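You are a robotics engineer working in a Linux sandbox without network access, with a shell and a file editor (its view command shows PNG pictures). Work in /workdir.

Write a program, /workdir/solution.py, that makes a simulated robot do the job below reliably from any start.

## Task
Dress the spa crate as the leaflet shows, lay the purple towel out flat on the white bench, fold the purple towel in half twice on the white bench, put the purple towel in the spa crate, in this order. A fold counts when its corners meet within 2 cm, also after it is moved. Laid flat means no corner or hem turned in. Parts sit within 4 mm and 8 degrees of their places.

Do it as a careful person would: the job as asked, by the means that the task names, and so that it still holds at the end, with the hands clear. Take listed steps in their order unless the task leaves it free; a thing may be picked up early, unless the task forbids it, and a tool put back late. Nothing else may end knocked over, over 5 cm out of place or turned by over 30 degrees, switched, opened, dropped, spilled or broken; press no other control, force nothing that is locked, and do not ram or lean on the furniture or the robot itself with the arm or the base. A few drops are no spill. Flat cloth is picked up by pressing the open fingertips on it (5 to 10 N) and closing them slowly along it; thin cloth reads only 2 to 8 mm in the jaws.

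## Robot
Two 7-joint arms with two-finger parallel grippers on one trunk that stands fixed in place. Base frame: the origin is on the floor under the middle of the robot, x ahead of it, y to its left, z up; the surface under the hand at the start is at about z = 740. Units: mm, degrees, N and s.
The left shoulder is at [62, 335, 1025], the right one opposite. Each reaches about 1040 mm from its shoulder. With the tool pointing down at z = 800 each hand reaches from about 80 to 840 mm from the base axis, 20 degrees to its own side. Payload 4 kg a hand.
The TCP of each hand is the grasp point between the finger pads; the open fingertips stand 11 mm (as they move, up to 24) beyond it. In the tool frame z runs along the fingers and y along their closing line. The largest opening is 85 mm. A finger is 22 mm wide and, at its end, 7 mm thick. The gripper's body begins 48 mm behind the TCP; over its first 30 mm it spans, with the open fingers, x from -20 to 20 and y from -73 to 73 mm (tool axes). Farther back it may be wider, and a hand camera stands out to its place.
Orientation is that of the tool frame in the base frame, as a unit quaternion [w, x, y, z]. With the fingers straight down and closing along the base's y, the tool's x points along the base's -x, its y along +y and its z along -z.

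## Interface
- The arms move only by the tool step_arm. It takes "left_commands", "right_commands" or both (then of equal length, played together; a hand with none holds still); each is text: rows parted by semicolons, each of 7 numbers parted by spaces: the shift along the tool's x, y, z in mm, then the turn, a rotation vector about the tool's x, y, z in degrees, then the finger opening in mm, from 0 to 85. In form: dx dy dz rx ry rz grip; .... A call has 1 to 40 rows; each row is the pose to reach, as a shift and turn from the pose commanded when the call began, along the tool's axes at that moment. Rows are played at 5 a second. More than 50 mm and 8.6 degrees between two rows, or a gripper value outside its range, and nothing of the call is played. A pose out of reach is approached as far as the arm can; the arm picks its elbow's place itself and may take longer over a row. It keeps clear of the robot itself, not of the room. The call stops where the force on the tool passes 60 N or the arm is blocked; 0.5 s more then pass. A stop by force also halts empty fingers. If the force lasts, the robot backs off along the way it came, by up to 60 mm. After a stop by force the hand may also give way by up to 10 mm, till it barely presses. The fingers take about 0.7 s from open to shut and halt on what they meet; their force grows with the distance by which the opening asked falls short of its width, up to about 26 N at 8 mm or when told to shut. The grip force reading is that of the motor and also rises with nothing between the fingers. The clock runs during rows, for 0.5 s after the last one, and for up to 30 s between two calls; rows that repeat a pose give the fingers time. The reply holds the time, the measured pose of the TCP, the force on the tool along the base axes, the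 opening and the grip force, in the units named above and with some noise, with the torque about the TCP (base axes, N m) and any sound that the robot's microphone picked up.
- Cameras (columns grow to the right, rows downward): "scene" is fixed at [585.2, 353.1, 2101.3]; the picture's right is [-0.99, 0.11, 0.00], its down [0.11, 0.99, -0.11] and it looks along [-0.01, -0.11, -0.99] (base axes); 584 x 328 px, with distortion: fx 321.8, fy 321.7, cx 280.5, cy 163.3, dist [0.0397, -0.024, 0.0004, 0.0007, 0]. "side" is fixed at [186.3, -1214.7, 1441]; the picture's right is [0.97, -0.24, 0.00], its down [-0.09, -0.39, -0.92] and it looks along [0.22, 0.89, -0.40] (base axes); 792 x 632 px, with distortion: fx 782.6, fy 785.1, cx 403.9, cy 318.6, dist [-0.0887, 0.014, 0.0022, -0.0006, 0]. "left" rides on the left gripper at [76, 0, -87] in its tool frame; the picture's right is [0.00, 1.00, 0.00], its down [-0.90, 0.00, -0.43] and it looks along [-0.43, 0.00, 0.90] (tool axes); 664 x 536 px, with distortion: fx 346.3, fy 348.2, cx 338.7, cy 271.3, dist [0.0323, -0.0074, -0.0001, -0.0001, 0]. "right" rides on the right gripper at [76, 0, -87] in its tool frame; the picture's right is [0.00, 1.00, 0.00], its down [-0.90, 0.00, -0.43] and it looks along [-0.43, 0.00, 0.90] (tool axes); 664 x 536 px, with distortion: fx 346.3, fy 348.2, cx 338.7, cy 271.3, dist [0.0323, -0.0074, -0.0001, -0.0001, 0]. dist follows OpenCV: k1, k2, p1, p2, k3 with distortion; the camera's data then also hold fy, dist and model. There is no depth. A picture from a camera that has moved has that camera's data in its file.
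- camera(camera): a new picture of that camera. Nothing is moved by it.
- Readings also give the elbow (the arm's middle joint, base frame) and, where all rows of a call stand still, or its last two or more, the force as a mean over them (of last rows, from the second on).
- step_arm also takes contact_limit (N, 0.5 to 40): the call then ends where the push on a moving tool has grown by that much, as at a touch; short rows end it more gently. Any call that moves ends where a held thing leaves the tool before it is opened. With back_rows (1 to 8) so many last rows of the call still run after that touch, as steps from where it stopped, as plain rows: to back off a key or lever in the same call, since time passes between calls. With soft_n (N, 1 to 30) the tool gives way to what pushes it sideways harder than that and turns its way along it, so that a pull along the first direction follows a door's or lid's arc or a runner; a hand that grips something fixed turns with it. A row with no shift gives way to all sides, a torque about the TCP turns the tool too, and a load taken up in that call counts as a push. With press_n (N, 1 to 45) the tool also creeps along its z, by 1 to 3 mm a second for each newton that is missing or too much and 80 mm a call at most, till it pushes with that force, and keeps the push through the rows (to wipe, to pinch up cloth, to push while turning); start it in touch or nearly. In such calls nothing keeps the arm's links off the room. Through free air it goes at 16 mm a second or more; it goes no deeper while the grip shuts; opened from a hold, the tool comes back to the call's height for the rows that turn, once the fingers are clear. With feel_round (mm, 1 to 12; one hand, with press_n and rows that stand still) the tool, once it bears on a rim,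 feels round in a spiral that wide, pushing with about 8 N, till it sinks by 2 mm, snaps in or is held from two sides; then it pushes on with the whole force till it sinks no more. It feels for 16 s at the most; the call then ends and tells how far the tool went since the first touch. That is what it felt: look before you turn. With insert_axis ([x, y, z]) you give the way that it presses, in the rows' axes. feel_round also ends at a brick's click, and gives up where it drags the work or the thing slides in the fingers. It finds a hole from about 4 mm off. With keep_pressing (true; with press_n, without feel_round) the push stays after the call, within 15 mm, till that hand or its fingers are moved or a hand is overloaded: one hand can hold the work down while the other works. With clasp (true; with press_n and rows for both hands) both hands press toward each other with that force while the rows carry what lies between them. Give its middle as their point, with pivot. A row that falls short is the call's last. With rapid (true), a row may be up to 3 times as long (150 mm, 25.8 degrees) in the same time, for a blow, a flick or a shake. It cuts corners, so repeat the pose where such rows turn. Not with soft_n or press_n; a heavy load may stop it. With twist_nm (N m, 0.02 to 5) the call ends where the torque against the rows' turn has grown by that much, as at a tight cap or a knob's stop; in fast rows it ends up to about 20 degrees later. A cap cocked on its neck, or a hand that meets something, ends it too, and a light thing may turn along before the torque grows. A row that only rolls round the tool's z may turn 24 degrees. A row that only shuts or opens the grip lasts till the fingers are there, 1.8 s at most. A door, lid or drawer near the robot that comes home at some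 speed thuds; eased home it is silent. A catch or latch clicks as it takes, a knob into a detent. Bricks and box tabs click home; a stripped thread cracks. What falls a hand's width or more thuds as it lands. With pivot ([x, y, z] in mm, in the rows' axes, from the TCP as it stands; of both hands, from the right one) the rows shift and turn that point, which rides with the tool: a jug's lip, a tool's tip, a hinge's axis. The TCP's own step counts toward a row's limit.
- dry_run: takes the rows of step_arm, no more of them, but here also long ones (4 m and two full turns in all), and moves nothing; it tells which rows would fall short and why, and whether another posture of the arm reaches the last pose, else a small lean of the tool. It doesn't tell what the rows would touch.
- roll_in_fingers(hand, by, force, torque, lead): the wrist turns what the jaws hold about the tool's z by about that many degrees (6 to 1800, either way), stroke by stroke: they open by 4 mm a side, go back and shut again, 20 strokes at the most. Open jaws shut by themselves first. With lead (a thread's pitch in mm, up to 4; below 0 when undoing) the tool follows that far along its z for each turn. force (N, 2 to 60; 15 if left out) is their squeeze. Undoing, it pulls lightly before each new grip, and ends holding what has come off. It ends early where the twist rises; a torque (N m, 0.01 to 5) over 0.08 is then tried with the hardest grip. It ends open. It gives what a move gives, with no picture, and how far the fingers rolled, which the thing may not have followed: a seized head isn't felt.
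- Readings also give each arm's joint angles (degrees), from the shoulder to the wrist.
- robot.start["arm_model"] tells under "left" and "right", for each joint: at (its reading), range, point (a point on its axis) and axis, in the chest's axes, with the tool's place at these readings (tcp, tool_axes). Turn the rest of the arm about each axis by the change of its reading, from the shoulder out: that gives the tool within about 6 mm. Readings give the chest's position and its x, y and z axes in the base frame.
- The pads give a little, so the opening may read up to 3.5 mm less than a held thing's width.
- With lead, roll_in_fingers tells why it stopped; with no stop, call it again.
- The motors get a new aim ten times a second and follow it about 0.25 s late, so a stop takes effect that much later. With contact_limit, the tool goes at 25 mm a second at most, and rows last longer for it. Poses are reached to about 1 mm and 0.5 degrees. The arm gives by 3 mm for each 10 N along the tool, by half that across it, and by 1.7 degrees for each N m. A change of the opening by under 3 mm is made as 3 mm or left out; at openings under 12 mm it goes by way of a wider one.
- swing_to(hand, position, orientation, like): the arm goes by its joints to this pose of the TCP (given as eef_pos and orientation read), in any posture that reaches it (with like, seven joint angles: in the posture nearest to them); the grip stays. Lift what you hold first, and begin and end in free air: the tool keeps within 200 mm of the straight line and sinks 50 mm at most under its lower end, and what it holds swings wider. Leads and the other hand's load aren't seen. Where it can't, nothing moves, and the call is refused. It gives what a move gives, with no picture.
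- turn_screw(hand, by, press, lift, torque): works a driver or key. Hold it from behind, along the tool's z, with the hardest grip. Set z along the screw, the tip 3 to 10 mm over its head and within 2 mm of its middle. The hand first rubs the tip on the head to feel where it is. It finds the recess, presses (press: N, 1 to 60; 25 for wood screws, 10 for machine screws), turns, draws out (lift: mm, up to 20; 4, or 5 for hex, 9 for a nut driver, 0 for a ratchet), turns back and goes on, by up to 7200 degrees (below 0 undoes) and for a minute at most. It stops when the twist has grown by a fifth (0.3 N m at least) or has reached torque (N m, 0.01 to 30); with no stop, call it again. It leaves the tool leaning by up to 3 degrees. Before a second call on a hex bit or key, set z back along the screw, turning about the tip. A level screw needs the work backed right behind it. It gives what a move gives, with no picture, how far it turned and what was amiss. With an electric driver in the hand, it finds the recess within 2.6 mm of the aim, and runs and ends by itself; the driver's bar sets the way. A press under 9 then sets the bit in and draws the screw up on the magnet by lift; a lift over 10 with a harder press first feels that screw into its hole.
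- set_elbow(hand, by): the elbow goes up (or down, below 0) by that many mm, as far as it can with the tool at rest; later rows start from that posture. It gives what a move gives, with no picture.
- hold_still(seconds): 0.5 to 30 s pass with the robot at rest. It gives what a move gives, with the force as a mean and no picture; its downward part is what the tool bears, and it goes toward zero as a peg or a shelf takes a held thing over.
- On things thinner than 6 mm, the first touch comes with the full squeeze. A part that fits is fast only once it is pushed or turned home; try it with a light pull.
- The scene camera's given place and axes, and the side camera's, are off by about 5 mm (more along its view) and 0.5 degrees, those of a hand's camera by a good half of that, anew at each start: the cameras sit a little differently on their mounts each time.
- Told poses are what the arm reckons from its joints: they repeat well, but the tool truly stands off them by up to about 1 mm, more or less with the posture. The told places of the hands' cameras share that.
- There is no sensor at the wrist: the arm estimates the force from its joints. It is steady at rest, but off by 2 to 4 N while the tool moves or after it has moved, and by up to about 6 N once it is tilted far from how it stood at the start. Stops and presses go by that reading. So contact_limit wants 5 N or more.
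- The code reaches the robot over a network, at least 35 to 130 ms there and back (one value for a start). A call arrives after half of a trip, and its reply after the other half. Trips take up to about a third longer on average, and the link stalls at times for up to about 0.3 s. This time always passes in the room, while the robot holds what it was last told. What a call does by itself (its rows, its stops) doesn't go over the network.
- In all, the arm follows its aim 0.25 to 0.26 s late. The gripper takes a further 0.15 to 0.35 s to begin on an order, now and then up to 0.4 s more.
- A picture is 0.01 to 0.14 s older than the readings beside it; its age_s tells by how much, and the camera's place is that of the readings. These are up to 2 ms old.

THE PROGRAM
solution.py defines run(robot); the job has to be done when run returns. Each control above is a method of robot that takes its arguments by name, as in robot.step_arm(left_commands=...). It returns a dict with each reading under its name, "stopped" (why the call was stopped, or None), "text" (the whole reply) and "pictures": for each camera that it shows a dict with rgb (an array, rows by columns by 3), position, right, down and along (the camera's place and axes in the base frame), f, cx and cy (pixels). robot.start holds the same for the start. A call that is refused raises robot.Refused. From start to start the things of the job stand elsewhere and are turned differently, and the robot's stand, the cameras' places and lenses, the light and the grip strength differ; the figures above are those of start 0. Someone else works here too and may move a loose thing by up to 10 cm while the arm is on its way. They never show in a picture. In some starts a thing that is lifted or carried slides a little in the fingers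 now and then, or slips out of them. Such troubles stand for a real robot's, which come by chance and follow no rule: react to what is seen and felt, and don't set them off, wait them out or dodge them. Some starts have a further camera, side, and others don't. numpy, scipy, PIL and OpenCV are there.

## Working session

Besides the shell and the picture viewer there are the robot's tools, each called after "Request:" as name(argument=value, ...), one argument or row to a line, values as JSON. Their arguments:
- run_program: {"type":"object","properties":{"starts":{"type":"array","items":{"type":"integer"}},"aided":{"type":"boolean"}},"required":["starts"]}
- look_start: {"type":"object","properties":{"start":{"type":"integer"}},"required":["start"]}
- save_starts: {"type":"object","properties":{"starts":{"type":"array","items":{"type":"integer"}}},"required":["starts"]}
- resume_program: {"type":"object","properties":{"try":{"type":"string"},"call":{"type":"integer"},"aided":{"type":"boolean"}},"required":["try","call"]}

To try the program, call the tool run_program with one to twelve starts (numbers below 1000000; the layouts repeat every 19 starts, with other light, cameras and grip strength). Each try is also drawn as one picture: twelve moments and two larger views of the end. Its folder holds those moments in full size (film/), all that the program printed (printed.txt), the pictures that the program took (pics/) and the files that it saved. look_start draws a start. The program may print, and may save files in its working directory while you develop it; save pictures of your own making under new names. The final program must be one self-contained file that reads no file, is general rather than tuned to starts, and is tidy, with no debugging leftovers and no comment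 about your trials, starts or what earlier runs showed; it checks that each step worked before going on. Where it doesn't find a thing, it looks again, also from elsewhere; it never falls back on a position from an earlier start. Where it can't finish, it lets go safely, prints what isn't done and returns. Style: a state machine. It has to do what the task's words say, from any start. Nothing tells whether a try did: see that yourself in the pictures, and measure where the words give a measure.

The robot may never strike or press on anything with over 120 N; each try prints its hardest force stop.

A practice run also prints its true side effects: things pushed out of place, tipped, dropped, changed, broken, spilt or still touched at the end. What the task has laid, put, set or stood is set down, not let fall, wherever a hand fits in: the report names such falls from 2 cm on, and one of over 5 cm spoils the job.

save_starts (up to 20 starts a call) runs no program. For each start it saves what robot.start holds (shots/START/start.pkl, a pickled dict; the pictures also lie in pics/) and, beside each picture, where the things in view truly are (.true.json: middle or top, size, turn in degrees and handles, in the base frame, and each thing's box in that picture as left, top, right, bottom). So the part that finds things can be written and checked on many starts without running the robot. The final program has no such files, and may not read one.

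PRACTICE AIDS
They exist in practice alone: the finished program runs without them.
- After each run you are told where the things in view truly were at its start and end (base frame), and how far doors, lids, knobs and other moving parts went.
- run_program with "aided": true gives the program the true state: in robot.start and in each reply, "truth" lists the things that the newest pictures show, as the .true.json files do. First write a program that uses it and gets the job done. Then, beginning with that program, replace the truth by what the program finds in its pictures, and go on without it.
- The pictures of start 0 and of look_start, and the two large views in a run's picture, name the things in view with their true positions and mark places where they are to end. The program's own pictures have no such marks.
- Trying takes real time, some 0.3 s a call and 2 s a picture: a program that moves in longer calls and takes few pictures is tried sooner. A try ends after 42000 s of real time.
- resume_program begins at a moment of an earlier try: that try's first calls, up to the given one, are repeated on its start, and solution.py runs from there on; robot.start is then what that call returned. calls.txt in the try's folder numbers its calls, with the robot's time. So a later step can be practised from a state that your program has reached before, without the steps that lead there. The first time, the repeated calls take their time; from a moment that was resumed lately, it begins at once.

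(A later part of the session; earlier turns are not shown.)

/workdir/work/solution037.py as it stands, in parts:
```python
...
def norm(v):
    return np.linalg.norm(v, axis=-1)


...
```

Request:
run_program(
  starts=[507,508,509,510,511,512,513,514,515,516,517,518],
  aided=false,
)

```text
start 507: the program ran to its end; ended at 4255 s after 1919 calls; force stops 0; side effects: none; picture: runs/037_start507/film.png
truly, at the start (base frame, mm): spa crate middle [438.0, 106.0, 758.0], turned 150.0 degrees; citrus lotion bottle middle [676.0, -143.0, 803.0], turned -93.0 degrees; bath salts jar middle [780.0, -297.0, 774.0], turned -167.0 degrees; guest soap middle [429.0, -221.0, 774.0], turned -79.0 degrees; red votive candle middle [583.0, -347.0, 765.0], turned -174.0 degrees; yellow clip bow middle [789.0, -156.0, 753.0], turned -46.0 degrees; purple towel middle [623.0, 454.0, 762.0], its own corners [[538.0, 374.0, 746.0], [651.0, 383.0, 744.0], [772.0, 407.0, 747.0], [551.0, 434.0, 776.0]], 28% lying open; white bench top [588.0, 190.0, 740.0], turned -90.0 degrees; spa crate top [412.0, 122.0, 745.0], turned 150.0 degrees; tulle frill middle [339.0, -638.0, 971.0]; tulle frill middle [337.0, -670.0, 975.0]; lilac gift bag front handle middle [510.0, -736.0, 997.0], turned -89.0 degrees; lilac gift bag back handle middle [545.0, -727.0, 1002.0], turned -91.0 degrees; fern gift bag back handle middle [317.0, -650.0, 1009.0], turned -90.0 degrees; peony gift bag back handle middle [472.0, -755.0, 1022.0], turned -92.0 degrees; lilac gift bow middle [492.0, -754.0, 1000.0], turned -89.0 degrees
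truly, at the end (base frame, mm): spa crate middle [438.0, 106.0, 758.0], turned 150.0 degrees; citrus lotion bottle middle [478.0, -23.0, 803.0], turned -146.0 degrees; bath salts jar middle [508.0, 30.0, 782.0], turned 141.0 degrees; guest soap middle [540.0, 83.0, 782.0], turned 150.0 degrees; red votive candle middle [571.0, 137.0, 773.0], turned 93.0 degrees; yellow clip bow middle [417.0, 267.0, 799.0], turned 149.0 degrees; purple towel middle [422.0, 95.0, 760.0], its own corners [[315.0, 78.0, 749.0], [330.0, 85.0, 754.0], [309.0, 80.0, 754.0], [311.0, 85.0, 776.0]], 24% lying open; white bench top [588.0, 190.0, 740.0], turned -90.0 degrees; spa crate top [412.0, 121.0, 745.0], turned 150.0 degrees; tulle frill middle [339.0, -638.0, 971.0]; fern gift bag back handle middle [317.0, -650.0, 1009.0], turned -90.0 degrees; fern gift bag front handle middle [271.0, -655.0, 1003.0], turned -88.0 degrees; bottle cap middle [294.0, -616.0, 914.0], turned -83.0 degrees; tulle frill middle [337.0, -670.0, 975.0]; fern gift bow middle [253.0, -659.0, 986.0], turned -88.0 degrees; clear cap middle [300.0, -691.0, 934.0], turned -85.0 degrees
Done: the crate is dressed and the folded towel lies in it.

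start 508: the program ran to its end; ended at 1790 s after 830 calls; force stops 0; side effects: none; picture: runs/037_start508/film.png
truly, at the start (base frame, mm): spa crate middle [576.0, 109.0, 758.0], turned -113.0 degrees; citrus lotion bottle middle [344.0, -47.0, 795.0], turned 90.0 degrees; bath salts jar middle [626.0, -197.0, 782.0], turned -70.0 degrees; guest soap middle [528.0, -132.0, 782.0], turned 77.0 degrees; red votive candle middle [829.0, -180.0, 765.0], turned -45.0 degrees; yellow clip bow middle [418.0, -224.0, 753.0], turned 14.0 degrees; purple towel middle [558.0, 421.0, 761.0], its own corners [[448.0, 383.0, 745.0], [545.0, 341.0, 745.0], [692.0, 325.0, 743.0], [469.0, 436.0, 799.0]], 27% lying open; white bench top [588.0, 190.0, 740.0], turned -90.0 degrees; spa crate top [564.0, 81.0, 745.0], turned -113.0 degrees; spa goods board middle [583.0, -180.0, 753.0], turned -90.0 degrees
truly, at the end (base frame, mm): spa crate middle [577.0, 109.0, 758.0], turned -113.0 degrees; citrus lotion bottle middle [702.0, 163.0, 803.0], turned 11.0 degrees; bath salts jar middle [644.0, 189.0, 782.0], turned -87.0 degrees; guest soap middle [588.0, 212.0, 782.0], turned 67.0 degrees; red votive candle middle [530.0, 237.0, 773.0], turned 11.0 degrees; yellow clip bow middle [420.0, 68.0, 799.0], turned -114.0 degrees; purple towel middle [442.0, 563.0, 743.0], its own corners [[282.0, 752.0, 750.0], [551.0, 781.0, 743.0], [595.0, 367.0, 743.0], [319.0, 353.0, 743.0]], 99% lying open; white bench top [588.0, 190.0, 740.0], turned -90.0 degrees; spa crate top [565.0, 81.0, 745.0], turned -113.0 degrees; tulle frill middle [339.0, -638.0, 971.0]; fern gift bag back handle middle [317.0, -650.0, 1009.0], turned -90.0 degrees; fern gift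 bag front handle middle [271.0, -655.0, 1003.0], turned -88.0 degrees; tulle frill middle [338.0, -669.0, 975.0]; fern gift bow middle [253.0, -659.0, 986.0], turned -88.0 degrees; lilac gift bag back handle middle [545.0, -727.0, 1002.0], turned -91.0 degrees; peony gift bag back handle middle [472.0, -755.0, 1022.0], turned -92.0 degrees
Stopped: row 1 steps farther than a row can; nothing moved. Not done: laying the towel flat and folding it; the second fold; putting the towel in the crate.

start 509: the program ran to its end; ended at 3989 s after 1777 calls; force stops 0; side effects: none; picture: runs/037_start509/film.png
truly, at the start (base frame, mm): spa crate middle [540.0, 124.0, 758.0], turned 170.0 degrees; citrus lotion bottle middle [709.0, -228.0, 803.0], turned 46.0 degrees; bath salts jar middle [508.0, -293.0, 774.0], turned -170.0 degrees; guest soap middle [589.0, -115.0, 782.0], turned -39.0 degrees; red votive candle middle [671.0, -59.0, 760.0], turned -178.0 degrees; yellow clip bow middle [497.0, -109.0, 761.0], turned 1.0 degrees; purple towel middle [601.0, 403.0, 761.0], its own corners [[495.0, 362.0, 745.0], [597.0, 324.0, 745.0], [706.0, 294.0, 748.0], [519.0, 389.0, 801.0]], 28% lying open; white bench top [588.0, 190.0, 740.0], turned -90.0 degrees; spa crate top [510.0, 130.0, 745.0], turned 170.0 degrees; spa goods board middle [601.0, -163.0, 753.0], turned -93.0 degrees
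truly, at the end (base frame, mm): spa crate middle [542.0, 126.0, 758.0], turned 170.0 degrees; citrus lotion bottle middle [622.0, 15.0, 803.0], turned 63.0 degrees; bath salts jar middle [634.0, 76.0, 782.0], turned 98.0 degrees; guest soap middle [645.0, 138.0, 782.0], turned -10.0 degrees; red votive candle middle [655.0, 200.0, 773.0], turned -1.0 degrees; yellow clip bow middle [467.0, 270.0, 799.0], turned 169.0 degrees; purple towel middle [533.0, 97.0, 761.0], its own corners [[449.0, 51.0, 755.0], [449.0, 49.0, 748.0], [427.0, 50.0, 772.0], [437.0, 41.0, 748.0]], 24% lying open; white bench top [588.0, 190.0, 740.0], turned -90.0 degrees; spa crate top [512.0, 131.0, 745.0], turned 170.0 degrees; tulle frill middle [339.0, -638.0, 971.0]; fern gift bag back handle middle [317.0, -650.0, 1009.0], turned -90.0 degrees; fern gift bag front handle middle [271.0, -655.0, 1003.0], turned -88.0 degrees; bottle cap middle [294.0, -616.0, 914.0], turned -83.0 degrees; tulle frill middle [337.0, -670.0, 975.0]; fern gift bow middle [253.0, -659.0, 986.0], turned -88.0 degrees; shower gel bottle middle [294.0, -616.0, 837.0], turned -83.0 degrees
Done: the crate is dressed and the folded towel lies in it.

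start 510: the program ran to its end; ended at 768 s after 379 calls; force stops 0; side effects: none; picture: runs/037_start510/film.png
truly, at the start (base frame, mm): spa crate middle [513.0, 129.0, 758.0], turned 161.0 degrees; citrus lotion bottle middle [585.0, -118.0, 803.0], turned -71.0 degrees; bath salts jar middle [752.0, -187.0, 774.0], turned 8.0 degrees; guest soap middle [834.0, -186.0, 774.0], turned -156.0 degrees; red votive candle middle [554.0, -280.0, 765.0], turned -4.0 degrees; yellow clip bow middle [409.0, -201.0, 760.0], turned -81.0 degrees; purple towel middle [552.0, 429.0, 760.0], its own corners [[442.0, 392.0, 745.0], [537.0, 350.0, 744.0], [675.0, 315.0, 749.0], [462.0, 440.0, 803.0]], 30% lying open; white bench top [588.0, 190.0, 740.0], turned -90.0 degrees; spa crate top [485.0, 139.0, 745.0], turned 161.0 degrees; tulle frill middle [339.0, -638.0, 971.0]; tulle frill middle [338.0, -669.0, 975.0]; lilac gift bag back handle middle [545.0, -727.0, 1002.0], turned -91.0 degrees; lilac gift bag front handle middle [510.0, -736.0, 997.0], turned -89.0 degrees; fern gift bag back handle middle [317.0, -650.0, 1009.0], turned -90.0 degrees; peony gift bag back handle middle [472.0, -755.0, 1022.0], turned -92.0 degrees; lilac gift bow middle [492.0, -754.0, 1000.0], turned -89.0 degrees
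truly, at the end (base frame, mm): spa crate middle [514.0, 131.0, 758.0], turned 161.0 degrees; citrus lotion bottle middle [578.0, 12.0, 803.0], turned 101.0 degrees; bath salts jar middle [596.0, 70.0, 782.0], turned -17.0 degrees; guest soap middle [617.0, 127.0, 782.0], turned 161.0 degrees; red votive candle middle [637.0, 187.0, 773.0], turned 101.0 degrees; yellow clip bow middle [461.0, 285.0, 799.0], turned 160.0 degrees; purple towel middle [503.0, 113.0, 760.0], its own corners [[390.0, 83.0, 752.0], [391.0, 87.0, 761.0], [407.0, 84.0, 748.0], [408.0, 81.0, 753.0]], 24% lying open; white bench top [588.0, 190.0, 740.0], turned -90.0 degrees; spa crate top [485.0, 141.0, 745.0], turned 161.0 degrees; tulle frill middle [339.0, -638.0, 971.0]; fern gift bag back handle middle [317.0, -650.0, 1009.0], turned -90.0 degrees; fern gift bag front handle middle [271.0, -655.0, 1003.0], turned -88.0 degrees; bottle cap middle [294.0, -616.0, 914.0], turned -83.0 degrees; tulle frill middle [338.0, -669.0, 975.0]; fern gift bow middle [253.0, -659.0, 986.0], turned -88.0 degrees; lilac gift bag back handle middle [545.0, -727.0, 1002.0], turned -91.0 degrees
Done: the crate is dressed and the folded towel lies in it.

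start 511: the program ran to its end; ended at 5399 s after 2481 calls; force stops 0; side effects: none; picture: runs/037_start511/film.png
truly, at the start (base frame, mm): spa crate middle [592.0, 72.0, 758.0], turned 89.0 degrees; citrus lotion bottle middle [807.0, -184.0, 795.0], turned 47.0 degrees; bath salts jar middle [726.0, -138.0, 774.0], turned -45.0 degrees; guest soap middle [579.0, -128.0, 782.0], turned 123.0 degrees; red votive candle middle [706.0, -337.0, 765.0], turned 149.0 degrees; yellow clip bow middle [377.0, -81.0, 758.0], turned 6.0 degrees; purple towel middle [591.0, 449.0, 761.0], its own corners [[490.0, 392.0, 745.0], [599.0, 368.0, 745.0], [707.0, 364.0, 747.0], [517.0, 434.0, 781.0]], 28% lying open; white bench top [588.0, 190.0, 740.0], turned -90.0 degrees; spa crate top [593.0, 102.0, 745.0], turned 89.0 degrees; tulle frill middle [339.0, -638.0, 971.0]; tulle frill middle [338.0, -669.0, 975.0]; fern gift bag back handle middle [317.0, -650.0, 1009.0], turned -90.0 degrees; lilac gift bag front handle middle [510.0, -736.0, 997.0], turned -89.0 degrees; lilac gift bag back handle middle [545.0, -727.0, 1002.0], turned -91.0 degrees; peony gift bag back handle middle [472.0, -755.0, 1022.0], turned -92.0 degrees; lilac gift bow middle [492.0, -754.0, 1000.0], turned -89.0 degrees
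truly, at the end (base frame, mm): spa crate middle [593.0, 73.0, 758.0], turned 89.0 degrees; citrus lotion bottle middle [499.0, -24.0, 803.0], turned -12.0 degrees; bath salts jar middle [562.0, -25.0, 782.0], turned 51.0 degrees; guest soap middle [623.0, -26.0, 782.0], turned 90.0 degrees; red votive candle middle [685.0, -26.0, 773.0], turned -97.0 degrees; yellow clip bow middle [723.0, 171.0, 799.0], turned 91.0 degrees; purple towel middle [589.0, 90.0, 757.0], its own corners [[495.0, 164.0, 759.0], [504.0, 166.0, 767.0], [495.0, 161.0, 748.0], [491.0, 155.0, 752.0]], 26% lying open; white bench top [588.0, 190.0, 740.0], turned -90.0 degrees; spa crate top [593.0, 103.0, 745.0], turned 89.0 degrees; tulle frill middle [339.0, -638.0, 971.0]; fern gift bag back handle middle [317.0, -650.0, 1009.0], turned -90.0 degrees; fern gift bag front handle middle [271.0, -655.0, 1003.0], turned -88.0 degrees; tulle frill middle [338.0, -669.0, 975.0]; fern gift bow middle [253.0, -659.0, 986.0], turned -88.0 degrees; lilac gift bag back handle middle [545.0, -727.0, 1002.0], turned -91.0 degrees; peony gift bag back handle middle [472.0, -755.0, 1022.0], turned -92.0 degrees
Done: the crate is dressed and the folded towel lies in it.

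start 512: the program ran to its end; ended at 3117 s after 1332 calls; force stops 0; side effects: none; picture: runs/037_start512/film.png
truly, at the start (base frame, mm): spa crate middle [646.0, 136.0, 758.0], turned 0.0 degrees; citrus lotion bottle middle [642.0, -56.0, 760.0], turned 116.0 degrees; bath salts jar middle [809.0, -111.0, 774.0], turned 173.0 degrees; guest soap middle [548.0, -180.0, 782.0], turned 20.0 degrees; red votive candle middle [705.0, -73.0, 765.0], turned -69.0 degrees; yellow clip bow middle [350.0, -134.0, 758.0], turned -124.0 degrees; purple towel middle [592.0, 451.0, 761.0], its own corners [[486.0, 412.0, 745.0], [587.0, 375.0, 744.0], [684.0, 346.0, 746.0], [519.0, 468.0, 790.0]], 26% lying open; white bench top [588.0, 190.0, 740.0], turned -90.0 degrees; spa crate top [676.0, 136.0, 745.0], turned 0.0 degrees; tulle frill middle [339.0, -638.0, 971.0]; tulle frill middle [337.0, -670.0, 975.0]; lilac gift bag back handle middle [545.0, -727.0, 1002.0], turned -91.0 degrees; lilac gift bag front handle middle [510.0, -736.0, 997.0], turned -89.0 degrees; fern gift bag back handle middle [317.0, -650.0, 1009.0], turned -90.0 degrees; peony gift bag back handle middle [472.0, -755.0, 1022.0], turned -92.0 degrees; bottle cap middle [442.0, -730.0, 914.0], turned -80.0 degrees
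truly, at the end (base frame, mm): spa crate middle [647.0, 137.0, 758.0], turned 0.0 degrees; citrus lotion bottle middle [549.0, 231.0, 803.0], turned 115.0 degrees; bath salts jar middle [549.0, 169.0, 782.0], turned 101.0 degrees; guest soap middle [548.0, 107.0, 782.0], turned -2.0 degrees; red votive candle middle [547.0, 46.0, 773.0], turned -160.0 degrees; yellow clip bow middle [746.0, 8.0, 799.0], turned 0.0 degrees; purple towel middle [670.0, 133.0, 757.0], its own corners [[737.0, 232.0, 759.0], [738.0, 226.0, 765.0], [742.0, 226.0, 748.0], [729.0, 237.0, 751.0]], 27% lying open; white bench top [588.0, 190.0, 740.0], turned -90.0 degrees; spa crate top [677.0, 137.0, 745.0], turned 0.0 degrees; tulle frill middle [339.0, -638.0, 971.0]; fern gift bag back handle middle [317.0, -650.0, 1009.0], turned -90.0 degrees; fern gift bag front handle middle [271.0, -655.0, 1003.0], turned -88.0 degrees; bottle cap middle [294.0, -616.0, 914.0], turned -83.0 degrees; tulle frill middle [337.0, -670.0, 975.0]; fern gift bow middle [253.0, -659.0, 986.0], turned -88.0 degrees; lilac gift bag back handle middle [545.0, -727.0, 1002.0], turned -91.0 degrees
Done: the crate is dressed and the folded towel lies in it.

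start 513: the program ran to its end; ended at 4442 s after 1954 calls; force stops 0; side effects: none; picture: runs/037_start513/film.png
truly, at the start (base frame, mm): spa crate middle [465.0, 143.0, 758.0], turned 110.0 degrees; citrus lotion bottle middle [389.0, -158.0, 795.0], turned -134.0 degrees; bath salts jar middle [537.0, -316.0, 774.0], turned -156.0 degrees; guest soap middle [604.0, -182.0, 782.0], turned -92.0 degrees; red votive candle middle [814.0, -5.0, 765.0], turned 92.0 degrees; yellow clip bow middle [713.0, -162.0, 761.0], turned 162.0 degrees; purple towel middle [573.0, 425.0, 761.0], its own corners [[469.0, 380.0, 745.0], [573.0, 347.0, 745.0], [685.0, 325.0, 746.0], [488.0, 408.0, 794.0]], 28% lying open; white bench top [588.0, 190.0, 740.0], turned -90.0 degrees; spa crate top [455.0, 171.0, 745.0], turned 110.0 degrees; tulle frill middle [339.0, -638.0, 971.0]; lilac gift bag back handle middle [545.0, -727.0, 1002.0], turned -91.0 degrees; lilac gift bag front handle middle [510.0, -736.0, 997.0], turned -89.0 degrees; fern gift bag back handle middle [317.0, -650.0, 1009.0], turned -90.0 degrees; peony gift bag back handle middle [472.0, -755.0, 1022.0], turned -92.0 degrees; tulle frill middle [338.0, -669.0, 975.0]; lilac gift bow middle [492.0, -754.0, 1000.0], turned -89.0 degrees
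truly, at the end (base frame, mm): spa crate middle [465.0, 142.0, 758.0], turned 110.0 degrees; citrus lotion bottle middle [411.0, 18.0, 803.0], turned -122.0 degrees; bath salts jar middle [470.0, 38.0, 782.0], turned -55.0 degrees; guest soap middle [529.0, 61.0, 782.0], turned -70.0 degrees; red votive candle middle [586.0, 82.0, 773.0], turned 53.0 degrees; yellow clip bow middle [550.0, 281.0, 799.0], turned 109.0 degrees; purple towel middle [444.0, 145.0, 758.0], its own corners [[348.0, 195.0, 753.0], [341.0, 192.0, 748.0], [347.0, 197.0, 764.0], [338.0, 191.0, 760.0]], 26% lying open; white bench top [588.0, 190.0, 740.0], turned -90.0 degrees; spa crate top [454.0, 171.0, 745.0], turned 110.0 degrees; tulle frill middle [339.0, -638.0, 971.0]; fern gift bag back handle middle [317.0, -650.0, 1009.0], turned -90.0 degrees; fern gift bag front handle middle [271.0, -655.0, 1003.0], turned -88.0 degrees; bottle cap middle [294.0, -616.0, 914.0], turned -83.0 degrees; tulle frill middle [338.0, -669.0, 975.0]; fern gift bow middle [253.0, -659.0, 986.0], turned -88.0 degrees; lilac gift bag back handle middle [545.0, -727.0, 1002.0], turned -91.0 degrees
Done: the crate is dressed and the folded towel lies in it.

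start 514: the program ran to its end; ended at 3514 s after 1610 calls; force stops 0; side effects: none; picture: runs/037_start514/film.png
truly, at the start (base frame, mm): spa crate middle [498.0, 94.0, 758.0], turned 95.0 degrees; citrus lotion bottle middle [818.0, -86.0, 795.0], turned 10.0 degrees; bath salts jar middle [661.0, -314.0, 774.0], turned -65.0 degrees; guest soap middle [423.0, -134.0, 779.0], turned 36.0 degrees; red votive candle middle [723.0, -12.0, 765.0], turned 146.0 degrees; yellow clip bow middle [450.0, -218.0, 761.0], turned -7.0 degrees; purple towel middle [600.0, 444.0, 760.0], its own corners [[485.0, 409.0, 745.0], [581.0, 363.0, 746.0], [748.0, 367.0, 748.0], [516.0, 456.0, 783.0]], 28% lying open; white bench top [588.0, 190.0, 740.0], turned -90.0 degrees; spa crate top [496.0, 124.0, 745.0], turned 95.0 degrees; spa goods board middle [553.0, -172.0, 753.0], turned -94.0 degrees
truly, at the end (base frame, mm): spa crate middle [498.0, 94.0, 758.0], turned 95.0 degrees; citrus lotion bottle middle [413.0, -12.0, 803.0], turned 3.0 degrees; bath salts jar middle [476.0, -8.0, 782.0], turned 21.0 degrees; guest soap middle [537.0, -2.0, 782.0], turned 95.0 degrees; red votive candle middle [600.0, 3.0, 773.0], turned 45.0 degrees; yellow clip bow middle [618.0, 204.0, 799.0], turned 97.0 degrees; purple towel middle [497.0, 113.0, 757.0], its own corners [[397.0, 178.0, 758.0], [402.0, 178.0, 764.0], [400.0, 178.0, 748.0], [395.0, 171.0, 753.0]], 27% lying open; white bench top [588.0, 190.0, 740.0], turned -90.0 degrees; spa crate top [496.0, 124.0, 745.0], turned 95.0 degrees; tulle frill middle [339.0, -638.0, 971.0]; fern gift bag back handle middle [317.0, -650.0, 1009.0], turned -90.0 degrees; fern gift bag front handle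 middle [271.0, -655.0, 1003.0], turned -88.0 degrees; bottle cap middle [294.0, -616.0, 914.0], turned -83.0 degrees; tulle frill middle [338.0, -669.0, 975.0]; fern gift bow middle [253.0, -659.0, 986.0], turned -88.0 degrees; lilac gift bag back handle middle [545.0, -727.0, 1002.0], turned -91.0 degrees
Done: the crate is dressed and the folded towel lies in it.

start 515: the program ran to its end; ended at 4631 s after 2160 calls; force stops 0; side effects: none; picture: runs/037_start515/film.png
truly, at the start (base frame, mm): spa crate middle [526.0, 110.0, 758.0], turned -108.0 degrees; citrus lotion bottle middle [685.0, -315.0, 795.0], turned 58.0 degrees; bath salts jar middle [511.0, -144.0, 782.0], turned -65.0 degrees; guest soap middle [517.0, -242.0, 782.0], turned -43.0 degrees; red votive candle middle [696.0, -249.0, 765.0], turned -167.0 degrees; yellow clip bow middle [385.0, -219.0, 757.0], turned 78.0 degrees; purple towel middle [615.0, 377.0, 761.0], its own corners [[516.0, 322.0, 746.0], [622.0, 302.0, 744.0], [748.0, 299.0, 747.0], [550.0, 383.0, 792.0]], 28% lying open; white bench top [588.0, 190.0, 740.0], turned -90.0 degrees; spa crate top [517.0, 81.0, 745.0], turned -108.0 degrees; spa goods board middle [522.0, -184.0, 753.0], turned -89.0 degrees
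truly, at the end (base frame, mm): spa crate middle [525.0, 109.0, 758.0], turned -107.0 degrees; citrus lotion bottle middle [644.0, 177.0, 803.0], turned -13.0 degrees; bath salts jar middle [585.0, 194.0, 782.0], turned 69.0 degrees; guest soap middle [525.0, 214.0, 782.0], turned 73.0 degrees; red votive candle middle [465.0, 231.0, 773.0], turned -117.0 degrees; yellow clip bow middle [373.0, 52.0, 799.0], turned -109.0 degrees; purple towel middle [512.0, 88.0, 757.0], its own corners [[587.0, -1.0, 760.0], [586.0, 1.0, 766.0], [577.0, -10.0, 748.0], [589.0, -8.0, 756.0]], 27% lying open; white bench top [588.0, 190.0, 740.0], turned -90.0 degrees; spa crate top [516.0, 80.0, 745.0], turned -107.0 degrees; tulle frill middle [339.0, -638.0, 971.0]; fern gift bag back handle middle [317.0, -650.0, 1009.0], turned -90.0 degrees; fern gift bag front handle middle [271.0, -655.0, 1003.0], turned -88.0 degrees; bottle cap middle [294.0, -616.0, 914.0], turned -83.0 degrees; tulle frill middle [337.0, -670.0, 975.0]; fern gift bow middle [253.0, -659.0, 986.0], turned -88.0 degrees; lilac gift bag back handle middle [545.0, -727.0, 1002.0], turned -91.0 degrees
Done: the crate is dressed and the folded towel lies in it.

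start 516: the program ran to its end; ended at 1556 s after 739 calls; force stops 0; side effects: none; picture: runs/037_start516/film.png
truly, at the start (base frame, mm): spa crate middle [651.0, 79.0, 758.0], turned 90.0 degrees; citrus lotion bottle middle [755.0, -160.0, 795.0], turned 143.0 degrees; bath salts jar middle [494.0, -299.0, 763.0], turned 7.0 degrees; guest soap middle [390.0, 45.0, 774.0], turned -88.0 degrees; red votive candle middle [713.0, -283.0, 765.0], turned 96.0 degrees; yellow clip bow middle [446.0, -121.0, 761.0], turned -153.0 degrees; purple towel middle [633.0, 405.0, 759.0], its own corners [[519.0, 386.0, 745.0], [604.0, 336.0, 744.0], [734.0, 266.0, 743.0], [549.0, 428.0, 800.0]], 29% lying open; white bench top [588.0, 190.0, 740.0], turned -90.0 degrees; spa crate top [651.0, 109.0, 745.0], turned 90.0 degrees; spa goods board middle [492.0, -172.0, 753.0], turned -80.0 degrees
truly, at the end (base frame, mm): spa crate middle [649.0, 78.0, 758.0], turned 90.0 degrees; citrus lotion bottle middle [557.0, -21.0, 803.0], turned 97.0 degrees; bath salts jar middle [617.0, -21.0, 782.0], turned 149.0 degrees; guest soap middle [681.0, -21.0, 782.0], turned -90.0 degrees; red votive candle middle [743.0, -20.0, 773.0], turned 79.0 degrees; yellow clip bow middle [778.0, 178.0, 799.0], turned 92.0 degrees; purple towel middle [656.0, 98.0, 758.0], its own corners [[560.0, 174.0, 748.0], [565.0, 171.0, 754.0], [563.0, 161.0, 760.0], [564.0, 172.0, 765.0]], 26% lying open; white bench top [588.0, 190.0, 740.0], turned -90.0 degrees; spa crate top [650.0, 109.0, 745.0], turned 90.0 degrees; tulle frill middle [339.0, -638.0, 971.0]; fern gift bag back handle middle [317.0, -650.0, 1009.0], turned -90.0 degrees; fern gift bag front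 handle middle [271.0, -655.0, 1003.0], turned -88.0 degrees; bottle cap middle [294.0, -616.0, 914.0], turned -83.0 degrees; tulle frill middle [338.0, -669.0, 975.0]; fern gift bow middle [253.0, -659.0, 986.0], turned -88.0 degrees; clear cap middle [300.0, -691.0, 934.0], turned -85.0 degrees
Done: the crate is dressed and the folded towel lies in it.

start 517: the program ran to its end; ended at 3505 s after 1679 calls; force stops 0; side effects: none; picture: runs/037_start517/film.png
truly, at the start (base frame, mm): spa crate middle [501.0, 68.0, 758.0], turned -89.0 degrees; citrus lotion bottle middle [596.0, -131.0, 803.0], turned 123.0 degrees; bath salts jar middle [412.0, -246.0, 774.0], turned 99.0 degrees; guest soap middle [803.0, -233.0, 774.0], turned -106.0 degrees; red votive candle middle [790.0, -160.0, 760.0], turned 90.0 degrees; yellow clip bow middle [766.0, -312.0, 753.0], turned 151.0 degrees; purple towel middle [608.0, 366.0, 762.0], its own corners [[510.0, 312.0, 746.0], [622.0, 290.0, 743.0], [737.0, 286.0, 746.0], [544.0, 382.0, 783.0]], 27% lying open; white bench top [588.0, 190.0, 740.0], turned -90.0 degrees; spa crate top [501.0, 37.0, 745.0], turned -89.0 degrees; tulle frill middle [339.0, -638.0, 971.0]; lilac gift bag back handle middle [545.0, -727.0, 1002.0], turned -91.0 degrees; peony gift bag back handle middle [472.0, -755.0, 1022.0], turned -92.0 degrees; lilac gift bag front handle middle [510.0, -736.0, 997.0], turned -89.0 degrees; fern gift bag back handle middle [317.0, -650.0, 1009.0], turned -90.0 degrees; tulle frill middle [338.0, -669.0, 975.0]; lilac gift bow middle [492.0, -754.0, 1000.0], turned -89.0 degrees
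truly, at the end (base frame, mm): spa crate middle [497.0, 68.0, 758.0], turned -88.0 degrees; citrus lotion bottle middle [587.0, 171.0, 803.0], turned 16.0 degrees; bath salts jar middle [524.0, 168.0, 782.0], turned -39.0 degrees; guest soap middle [462.0, 167.0, 782.0], turned -88.0 degrees; red votive candle middle [400.0, 164.0, 773.0], turned -111.0 degrees; yellow clip bow middle [373.0, -37.0, 799.0], turned -89.0 degrees; purple towel middle [495.0, 47.0, 757.0], its own corners [[585.0, -21.0, 765.0], [592.0, -15.0, 759.0], [576.0, -24.0, 755.0], [591.0, -27.0, 748.0]], 26% lying open; white bench top [588.0, 190.0, 740.0], turned -90.0 degrees; spa crate top [498.0, 38.0, 745.0], turned -88.0 degrees; tulle frill middle [339.0, -638.0, 971.0]; fern gift bag back handle middle [317.0, -650.0, 1009.0], turned -90.0 degrees; fern gift bag front handle middle [271.0, -655.0, 1003.0], turned -88.0 degrees; bottle cap middle [294.0, -616.0, 914.0], turned -83.0 degrees; tulle frill middle [338.0, -669.0, 975.0]; fern gift bow middle [253.0, -659.0, 986.0], turned -88.0 degrees; lilac gift bag back handle middle [545.0, -727.0, 1002.0], turned -91.0 degrees
Done: the crate is dressed and the folded towel lies in it.

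start 518: the program ran to its end; ended at 2819 s after 1290 calls; force stops 0; side effects: none; picture: runs/037_start518/film.png
truly, at the start (base frame, mm): spa crate middle [538.0, 99.0, 758.0], turned -170.0 degrees; citrus lotion bottle middle [817.0, -119.0, 795.0], turned -86.0 degrees; bath salts jar middle [507.0, -303.0, 774.0], turned -117.0 degrees; guest soap middle [748.0, -211.0, 753.0], turned 119.0 degrees; red votive candle middle [599.0, -242.0, 773.0], turned 50.0 degrees; yellow clip bow middle [410.0, -170.0, 753.0], turned -28.0 degrees; purple towel middle [524.0, 422.0, 761.0], its own corners [[434.0, 364.0, 745.0], [543.0, 347.0, 746.0], [653.0, 344.0, 746.0], [454.0, 388.0, 809.0]], 27% lying open; white bench top [588.0, 190.0, 740.0], turned -90.0 degrees; spa crate top [508.0, 94.0, 745.0], turned -170.0 degrees; spa goods board middle [574.0, -174.0, 753.0], turned -90.0 degrees; spa crate leaflet middle [842.0, 230.0, 873.0], turned -88.0 degrees
truly, at the end (base frame, mm): spa crate middle [537.0, 100.0, 758.0], turned -169.0 degrees; citrus lotion bottle middle [652.0, 29.0, 803.0], turned 27.0 degrees; bath salts jar middle [640.0, 90.0, 782.0], turned -4.0 degrees; guest soap middle [628.0, 148.0, 782.0], turned 10.0 degrees; red votive candle middle [616.0, 210.0, 773.0], turned 18.0 degrees; yellow clip bow middle [415.0, 208.0, 799.0], turned -170.0 degrees; purple towel middle [517.0, 97.0, 757.0], its own corners [[463.0, -2.0, 767.0], [470.0, -12.0, 760.0], [467.0, -6.0, 755.0], [461.0, -13.0, 748.0]], 26% lying open; white bench top [588.0, 190.0, 740.0], turned -90.0 degrees; spa crate top [507.0, 95.0, 745.0], turned -169.0 degrees; tulle frill middle [339.0, -638.0, 971.0]; fern gift bag back handle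 middle [317.0, -650.0, 1009.0], turned -90.0 degrees; fern gift bag front handle middle [271.0, -655.0, 1003.0], turned -88.0 degrees; bottle cap middle [294.0, -616.0, 914.0], turned -83.0 degrees; tulle frill middle [338.0, -669.0, 975.0]; fern gift bow middle [253.0, -659.0, 986.0], turned -88.0 degrees; lilac gift bag back handle middle [545.0, -727.0, 1002.0], turned -91.0 degrees
Done: the crate is dressed and the folded towel lies in it.
```

```bash
cd /workdir && python3 - <<'EOF'
import numpy as np, itertools
C={507:[[315,78,749],[330,85,754],[309,80,754],[311,85,776]],
509:[[449,51,755],[449,49,748],[427,50,772],[437,41,748]],
510:[[390,83,752],[391,87,761],[407,84,748],[408,81,753]],
511:[[495,164,759],[504,166,767],[495,161,748],[491,155,752]],
512:[[737,232,759],[738,226,765],[742,226,748],[729,237,751]],
513:[[348,195,753],[341,192,748],[347,197,764],[338,191,760]],
514:[[397,178,758],[402,178,764],[400,178,748],[395,171,753]],
515:[[587,-1,760],[586,1,766],[577,-10,748],[589,-8,756]],
516:[[560,174,748],[565,171,754],[563,161,760],[564,172,765]],
517:[[585,-21,765],[592,-15,759],[576,-24,755],[591,-27,748]],
518:[[463,-2,767],[470,-12,760],[467,-6,755],[461,-13,748]]}
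K={507:(438,106,150),509:(542,126,170),510:(514,131,161),511:(593,73,89),512:(647,137,0),513:(465,142,110),514:(498,94,95),515:(525,109,-107),516:(649,78,90),517:(497,68,-88),518:(537,100,-169)}
for s,c in C.items():
    c=np.array(c,float); x,y,a=K[s]; a=np.radians(a); R=np.array([[np.cos(a),-np.sin(a)],[np.sin(a),np.cos(a)]])
    l=(c[:,:2]-(x,y))@R; o=np.argsort(c[:,2])
    print(s,'%.1f'%max(np.linalg.norm(a[:2]-b[:2]) for a,b in itertools.combinations(c,2)),[(*l[i].round().astype(int).tolist(),int(c[i,2]-745)) for i in o])
EOF
tail -12 runs/037_start508/calls.txt; ls -la --time-style=full-iso runs/037_start5*/calls.txt | awk '{print $7,$9}'; ls runs/037_start507/pics | wc -l; ls runs/037_start507/pics | tail -24 | tr '\n' ' '
```

```text
507 21.6 [(93, 86, 4), (83, 72, 9), (99, 87, 9), (99, 82, 31)]
509 22.0 [(78, 92, 3), (89, 102, 3), (79, 90, 10), (100, 95, 27)]
510 18.1 [(86, 79, 3), (102, 86, 7), (84, 82, 8), (102, 82, 16)]
511 17.0 [(86, 100, 3), (80, 103, 7), (89, 100, 14), (91, 91, 22)]
512 17.0 [(95, 89, 3), (82, 100, 6), (90, 95, 14), (91, 89, 20)]
513 10.8 [(89, 99, 3), (90, 92, 8), (89, 103, 15), (92, 92, 19)]
514 9.9 [(92, 90, 3), (86, 96, 8), (92, 93, 13), (92, 88, 19)]
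515 14.2 [(99, 85, 3), (93, 95, 11), (87, 91, 15), (85, 90, 21)]
516 13.3 [(96, 89, 3), (93, 84, 9), (83, 86, 15), (94, 85, 20)]
517 18.4 [(98, 91, 3), (95, 76, 10), (86, 92, 14), (92, 85, 20)]
518 12.2 [(96, 96, 3), (89, 91, 10), (87, 97, 15), (92, 86, 22)]
817 1759.5 s camera
818 1761.7 s step_arm
819 1764.8 s step_arm
820 1766.6 s step_arm
821 1770.1 s step_arm
822 1771.8 s hold_still
823 1776.6 s step_arm
824 1777.4 s step_arm
825 1780.4 s step_arm
826 1782.4 s step_arm
827 1784.4 s set_elbow
828 1790.3 s step_arm
00:00:00.000000000 runs/037_start507/calls.txt
00:00:00.000000000 runs/037_start508/calls.txt
00:00:00.000000000 runs/037_start509/calls.txt
00:00:00.000000000 runs/037_start510/calls.txt
00:00:00.000000000 runs/037_start511/calls.txt
00:00:00.000000000 runs/037_start512/calls.txt
00:00:00.000000000 runs/037_start513/calls.txt
00:00:00.000000000 runs/037_start514/calls.txt
00:00:00.000000000 runs/037_start515/calls.txt
00:00:00.000000000 runs/037_start516/calls.txt
00:00:00.000000000 runs/037_start517/calls.txt
00:00:00.000000000 runs/037_start518/calls.txt
960
938_left.json 938_left.png 946_right.json 946_right.png 948_right.json 948_right.png 961_left.json 961_left.png 963_left.json 963_left.png 965_left.json 965_left.png 967_right.json 967_right.png 981_left.json 981_left.png 983_left.json 983_left.png 985_left.json 985_left.png 992_right.json 992_right.png 994_right.json 994_right.png 
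```

View /workdir/runs/037_start508/film.png

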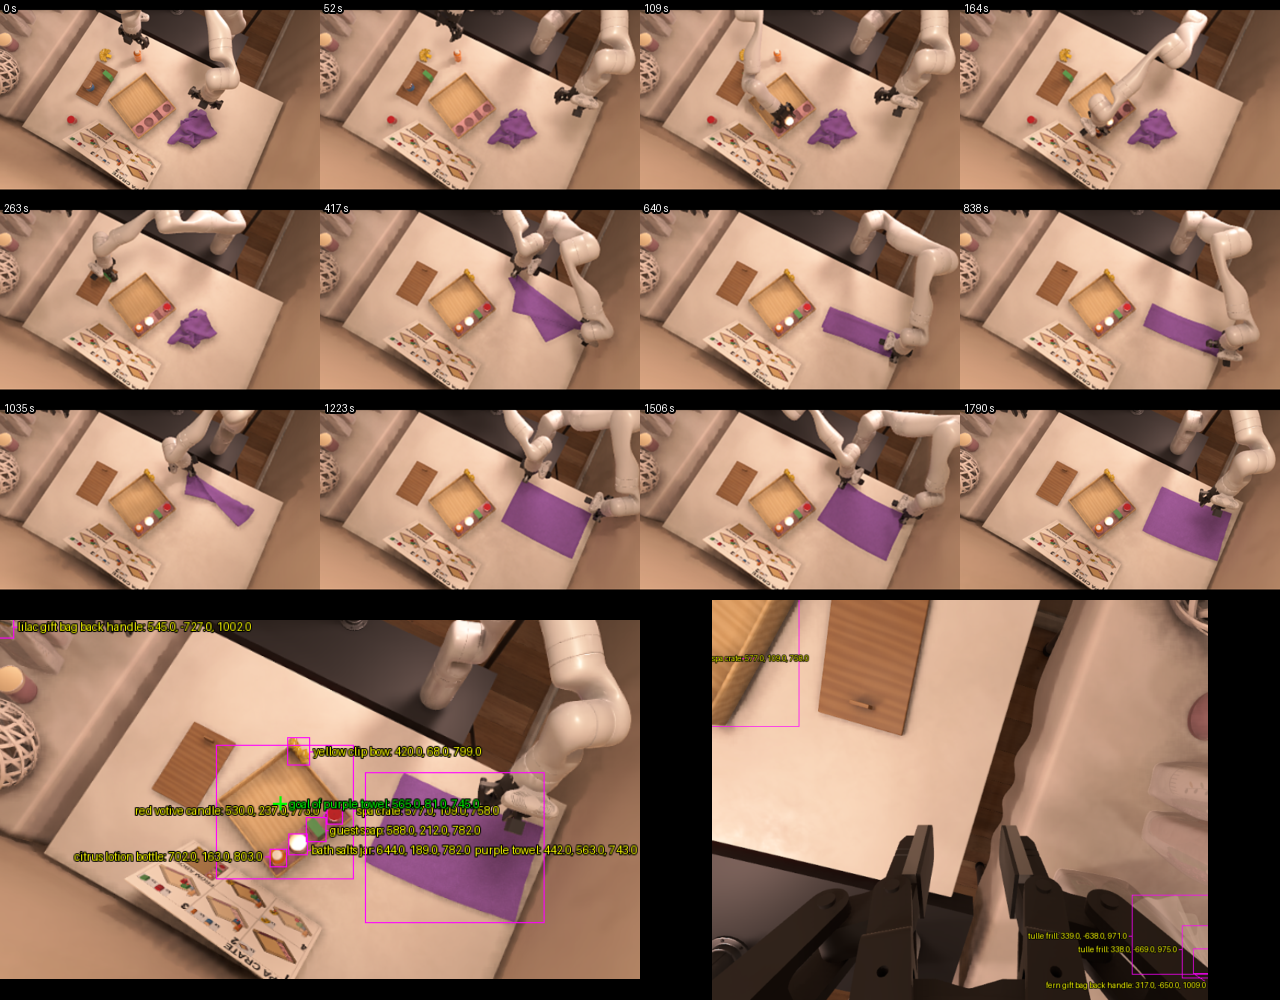

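```bash
cd /workdir && cat tools/ins.py | cut -c1-260; for s in 507 509 510; do echo; grep -n camera runs/037_start$s/calls.txt | tail -14 | cut -d: -f2 | awk '{printf "%s@%s ",$1,$2}'; done; echo; ls runs/037_start507/pics | sort -n | head -24 | grep png | tr '\n' ' '; ls runs/037_start507/pics | sort -n | tail -24 | grep png | tr '\n' ' '; cat runs/037_start508/printed.txt; ls runs/037_start508
```

```text
exec(open('/workdir/tools/common.py').read())
def states(pattern='03[56]_start*'):
    out=[]
    for d in sorted(glob.glob('/workdir/keep/'+pattern)):
        for l in open(d+'/rec.jsonl'):
            try: r=json.loads(l)
            except: continue
            if r['kind']!='inspect': continue
            r['run']=os.path.basename(d); r['k']=np.array(r['k']); r['outs']=np.array(r['outs']); r['top']=np.array(r['top'])
            k=r['k']; r['gap']=max(norm((a-b)[:2]) for a in k for b in k); out.append(r)
    return out
def views(r):
    V=[look(r['run'],n) for n in r['ns']]
    for v in V: v.white=tuple(r['white'])
    return V
def zoom(v,r,pts=(),S=3,W=55):
    k=r['k']; px=v.project(k); c=px.mean(0).astype(int)
    im=bgr(v); im=cv2.copyMakeBorder(im,100,100,100,100,0); im=im[c[1]+100-W:c[1]+100+W,c[0]+100-W:c[0]+100+W]
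    im=(np.clip(im/ np.percentile(im,85),0,1)**0.7*255).astype(np.uint8)
    im=cv2.resize(im,None,fx=S,fy=S,interpolation=cv2.INTER_CUBIC)
    for p,col in zip(px,[(0,0,255),(0,255,0),(255,255,0),(0,255,255)]):
        q=((p-c+W+0.5)*S).astype(int); cv2.circle(im,tuple(map(int,q)),3,col,-1)
    for p in pts:
        q=((p-c+W+0.5)*S).astype(int); cv2.circle(im,tuple(map(int,q)),7,(255,255,255),1)
    return im

1876@4164.9 1882@4180.8 1887@4195.1 1889@4197.3 1899@4219.1 1901@4221.4 1903@4223.3 1905@4226.5 1908@4230.9 1910@4234.2 1912@4236.9 1914@4240.0 1916@4248.7 1918@4252.9 
1731@3890.2 1733@3894.7 1739@3912.1 1746@3935.0 1749@3938.9 1759@3960.9 1761@3963.5 1763@3965.2 1765@3968.4 1767@3970.4 1769@3974.0 1771@3977.4 1773@3980.4 1775@3982.8 
333@659.3 339@675.4 346@699.3 349@702.3 359@723.7 361@726.5 363@728.1 365@730.8 367@732.7 369@735.5 371@738.2 373@741.5 375@750.8 378@761.1 
000_left.png 000_right.png 000_scene.png 000_side.png 008_scene.png 009_left.png 010_right.png 012_left.png 015_left.png 018_left.png 022_right.png 024_right.png 1967_left.png 1969_left.png 1980_left.png 1982_left.png 1984_left.png 1986_left.png 1989_left.png 1991_left.png 1993_left.png 1995_left.png 1997_left.png 1999_left.png Stopped: row 1 steps farther than a row can; nothing moved. Not done: laying the towel flat and folding it; the second fold; putting the towel in the crate.
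calls.txt
film
film.png
pics
printed.txt
solution.py
```

```bash
cd /workdir && mkdir -p keep && for s in 507 508 509 510 511 512 513 514 515 516 517 518; do echo -n "$s $(ls runs/037_start$s/pics/*.png | wc -l) "; done; df -h /workdir | tail -1; sed -n '/^class View/,/^def largest/p' src/b_view.py | head -75
```

```text
507 480 508 210 509 439 510 107 511 637 512 333 513 475 514 409 515 537 516 198 517 443 518 317 /dev/vda        252G   14G   68G  17% /
class View:
    """One picture with its camera; a hand's camera comes with the correction of its mount and the fingers' place."""

    def __init__(self, picture, mount=Pose(), tool=None, opening=85.0, white=None):
        self.rgb = np.ascontiguousarray(picture["rgb"], np.uint8)
        axes = np.array([picture["right"], picture["down"], picture["along"]], float).T
        self.told = Pose(picture["position"], Rotation.from_matrix(axes).as_matrix())
        self.pose = self.told @ mount
        self.tool, self.opening = tool, opening
        self.focal = np.array([picture["f"], picture.get("fy", picture["f"])], float)
        self.centre = np.array([picture["cx"], picture["cy"]], float)
        self.dist = np.array(picture.get("dist", np.zeros(5)), float)
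        self.size = np.array(self.rgb.shape[1::-1])
        self.white = white or self.bench_tint()

    def distort(self, xy):
        k1, k2, p1, p2, k3 = self.dist
        x, y = xy[..., 0], xy[..., 1]
        r2 = np.minimum(x * x + y * y, 3.0)
        gain = 1 + r2 * (k1 + r2 * (k2 + r2 * k3))
        return np.stack([x * gain + 2 * p1 * x * y + p2 * (r2 + 2 * x * x),
                         y * gain + p1 * (r2 + 2 * y * y) + 2 * p2 * x * y], -1)

    def project(self, points, pose=None):
        local = (pose or self.pose).inv().apply(points)
        xy = np.clip(local[..., :2] / np.maximum(local[..., 2:], 1.0), -20, 20)
        return self.distort(xy) * self.focal + self.centre

    def rays(self, pixels):
        seen = (np.asarray(pixels, float) - self.centre) / self.focal
        xy = seen.copy()
        for _ in range(6):
            xy += seen - self.distort(xy)
        return unit(np.concatenate([xy, np.ones_like(xy[..., :1])], -1) @ self.pose.R.T)

    def on_plane(self, pixels, z):
        rays = self.rays(pixels)
        return self.pose.p + rays * ((z - self.pose.p[2]) / np.minimum(rays[..., 2], -1e-3))[..., None]

    def pixel_size(self, point):
        """What a pixel measures at the point, in mm."""
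        return max((point - self.pose.p) @ self.pose.R[:, 2], 30.0) / self.focal[0]

    def cover(self, points, margin=0):
        """The pixels that the convex hull of the points covers."""
        canvas = np.zeros(self.rgb.shape[:2], np.uint8)
        hull = cv2.convexHull(np.round(self.project(points)).astype(np.int32))
        cv2.fillConvexPoly(canvas, hull, 1)
        if margin >= 1:
            cv2.polylines(canvas, [hull], True, 1, int(2 * margin))
        return canvas > 0

    @cached_property
    def hidden(self):
        """The pixels that the camera's own fingers take, and the picture's border."""
        mask = np.ones(self.rgb.shape[:2], bool)
        mask[3:-3, 3:-3] = False
        tip, half = tip_reach(self.opening), self.opening / 2
        for side in (1, -1) if self.tool else ():
            finger = box_corners((-12, half, tip - 40), (12, half + 14, tip + 1))
            links = np.vstack([box_corners((-18, half - 1, tip - 52), (18, half + 26, tip - 38)),
                               box_corners((-21, 8, -85), (21, 70, -78))])
            for points in (finger, links):
                mask |= self.cover(self.tool.apply(points * [1, side, 1]), 3)
        return mask

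    def raw_tones(self):
        """Redness and blueness (log ratios to green) and log brightness."""
        level = np.log(cv2.GaussianBlur(self.rgb.astype(np.float32), (0, 0), 0.7) + 4)
        return level[..., 0] - level[..., 1], level[..., 2] - level[..., 1], level[..., 1]

    def bench_tint(self):
        """What this camera makes of white, from a picture that shows much of the bench."""
        red, blue, light = self.raw_tones()
        bench = self.cover(lattice((220, 700), (-380, 760), BENCH_Z)) & ~self.hidden
```

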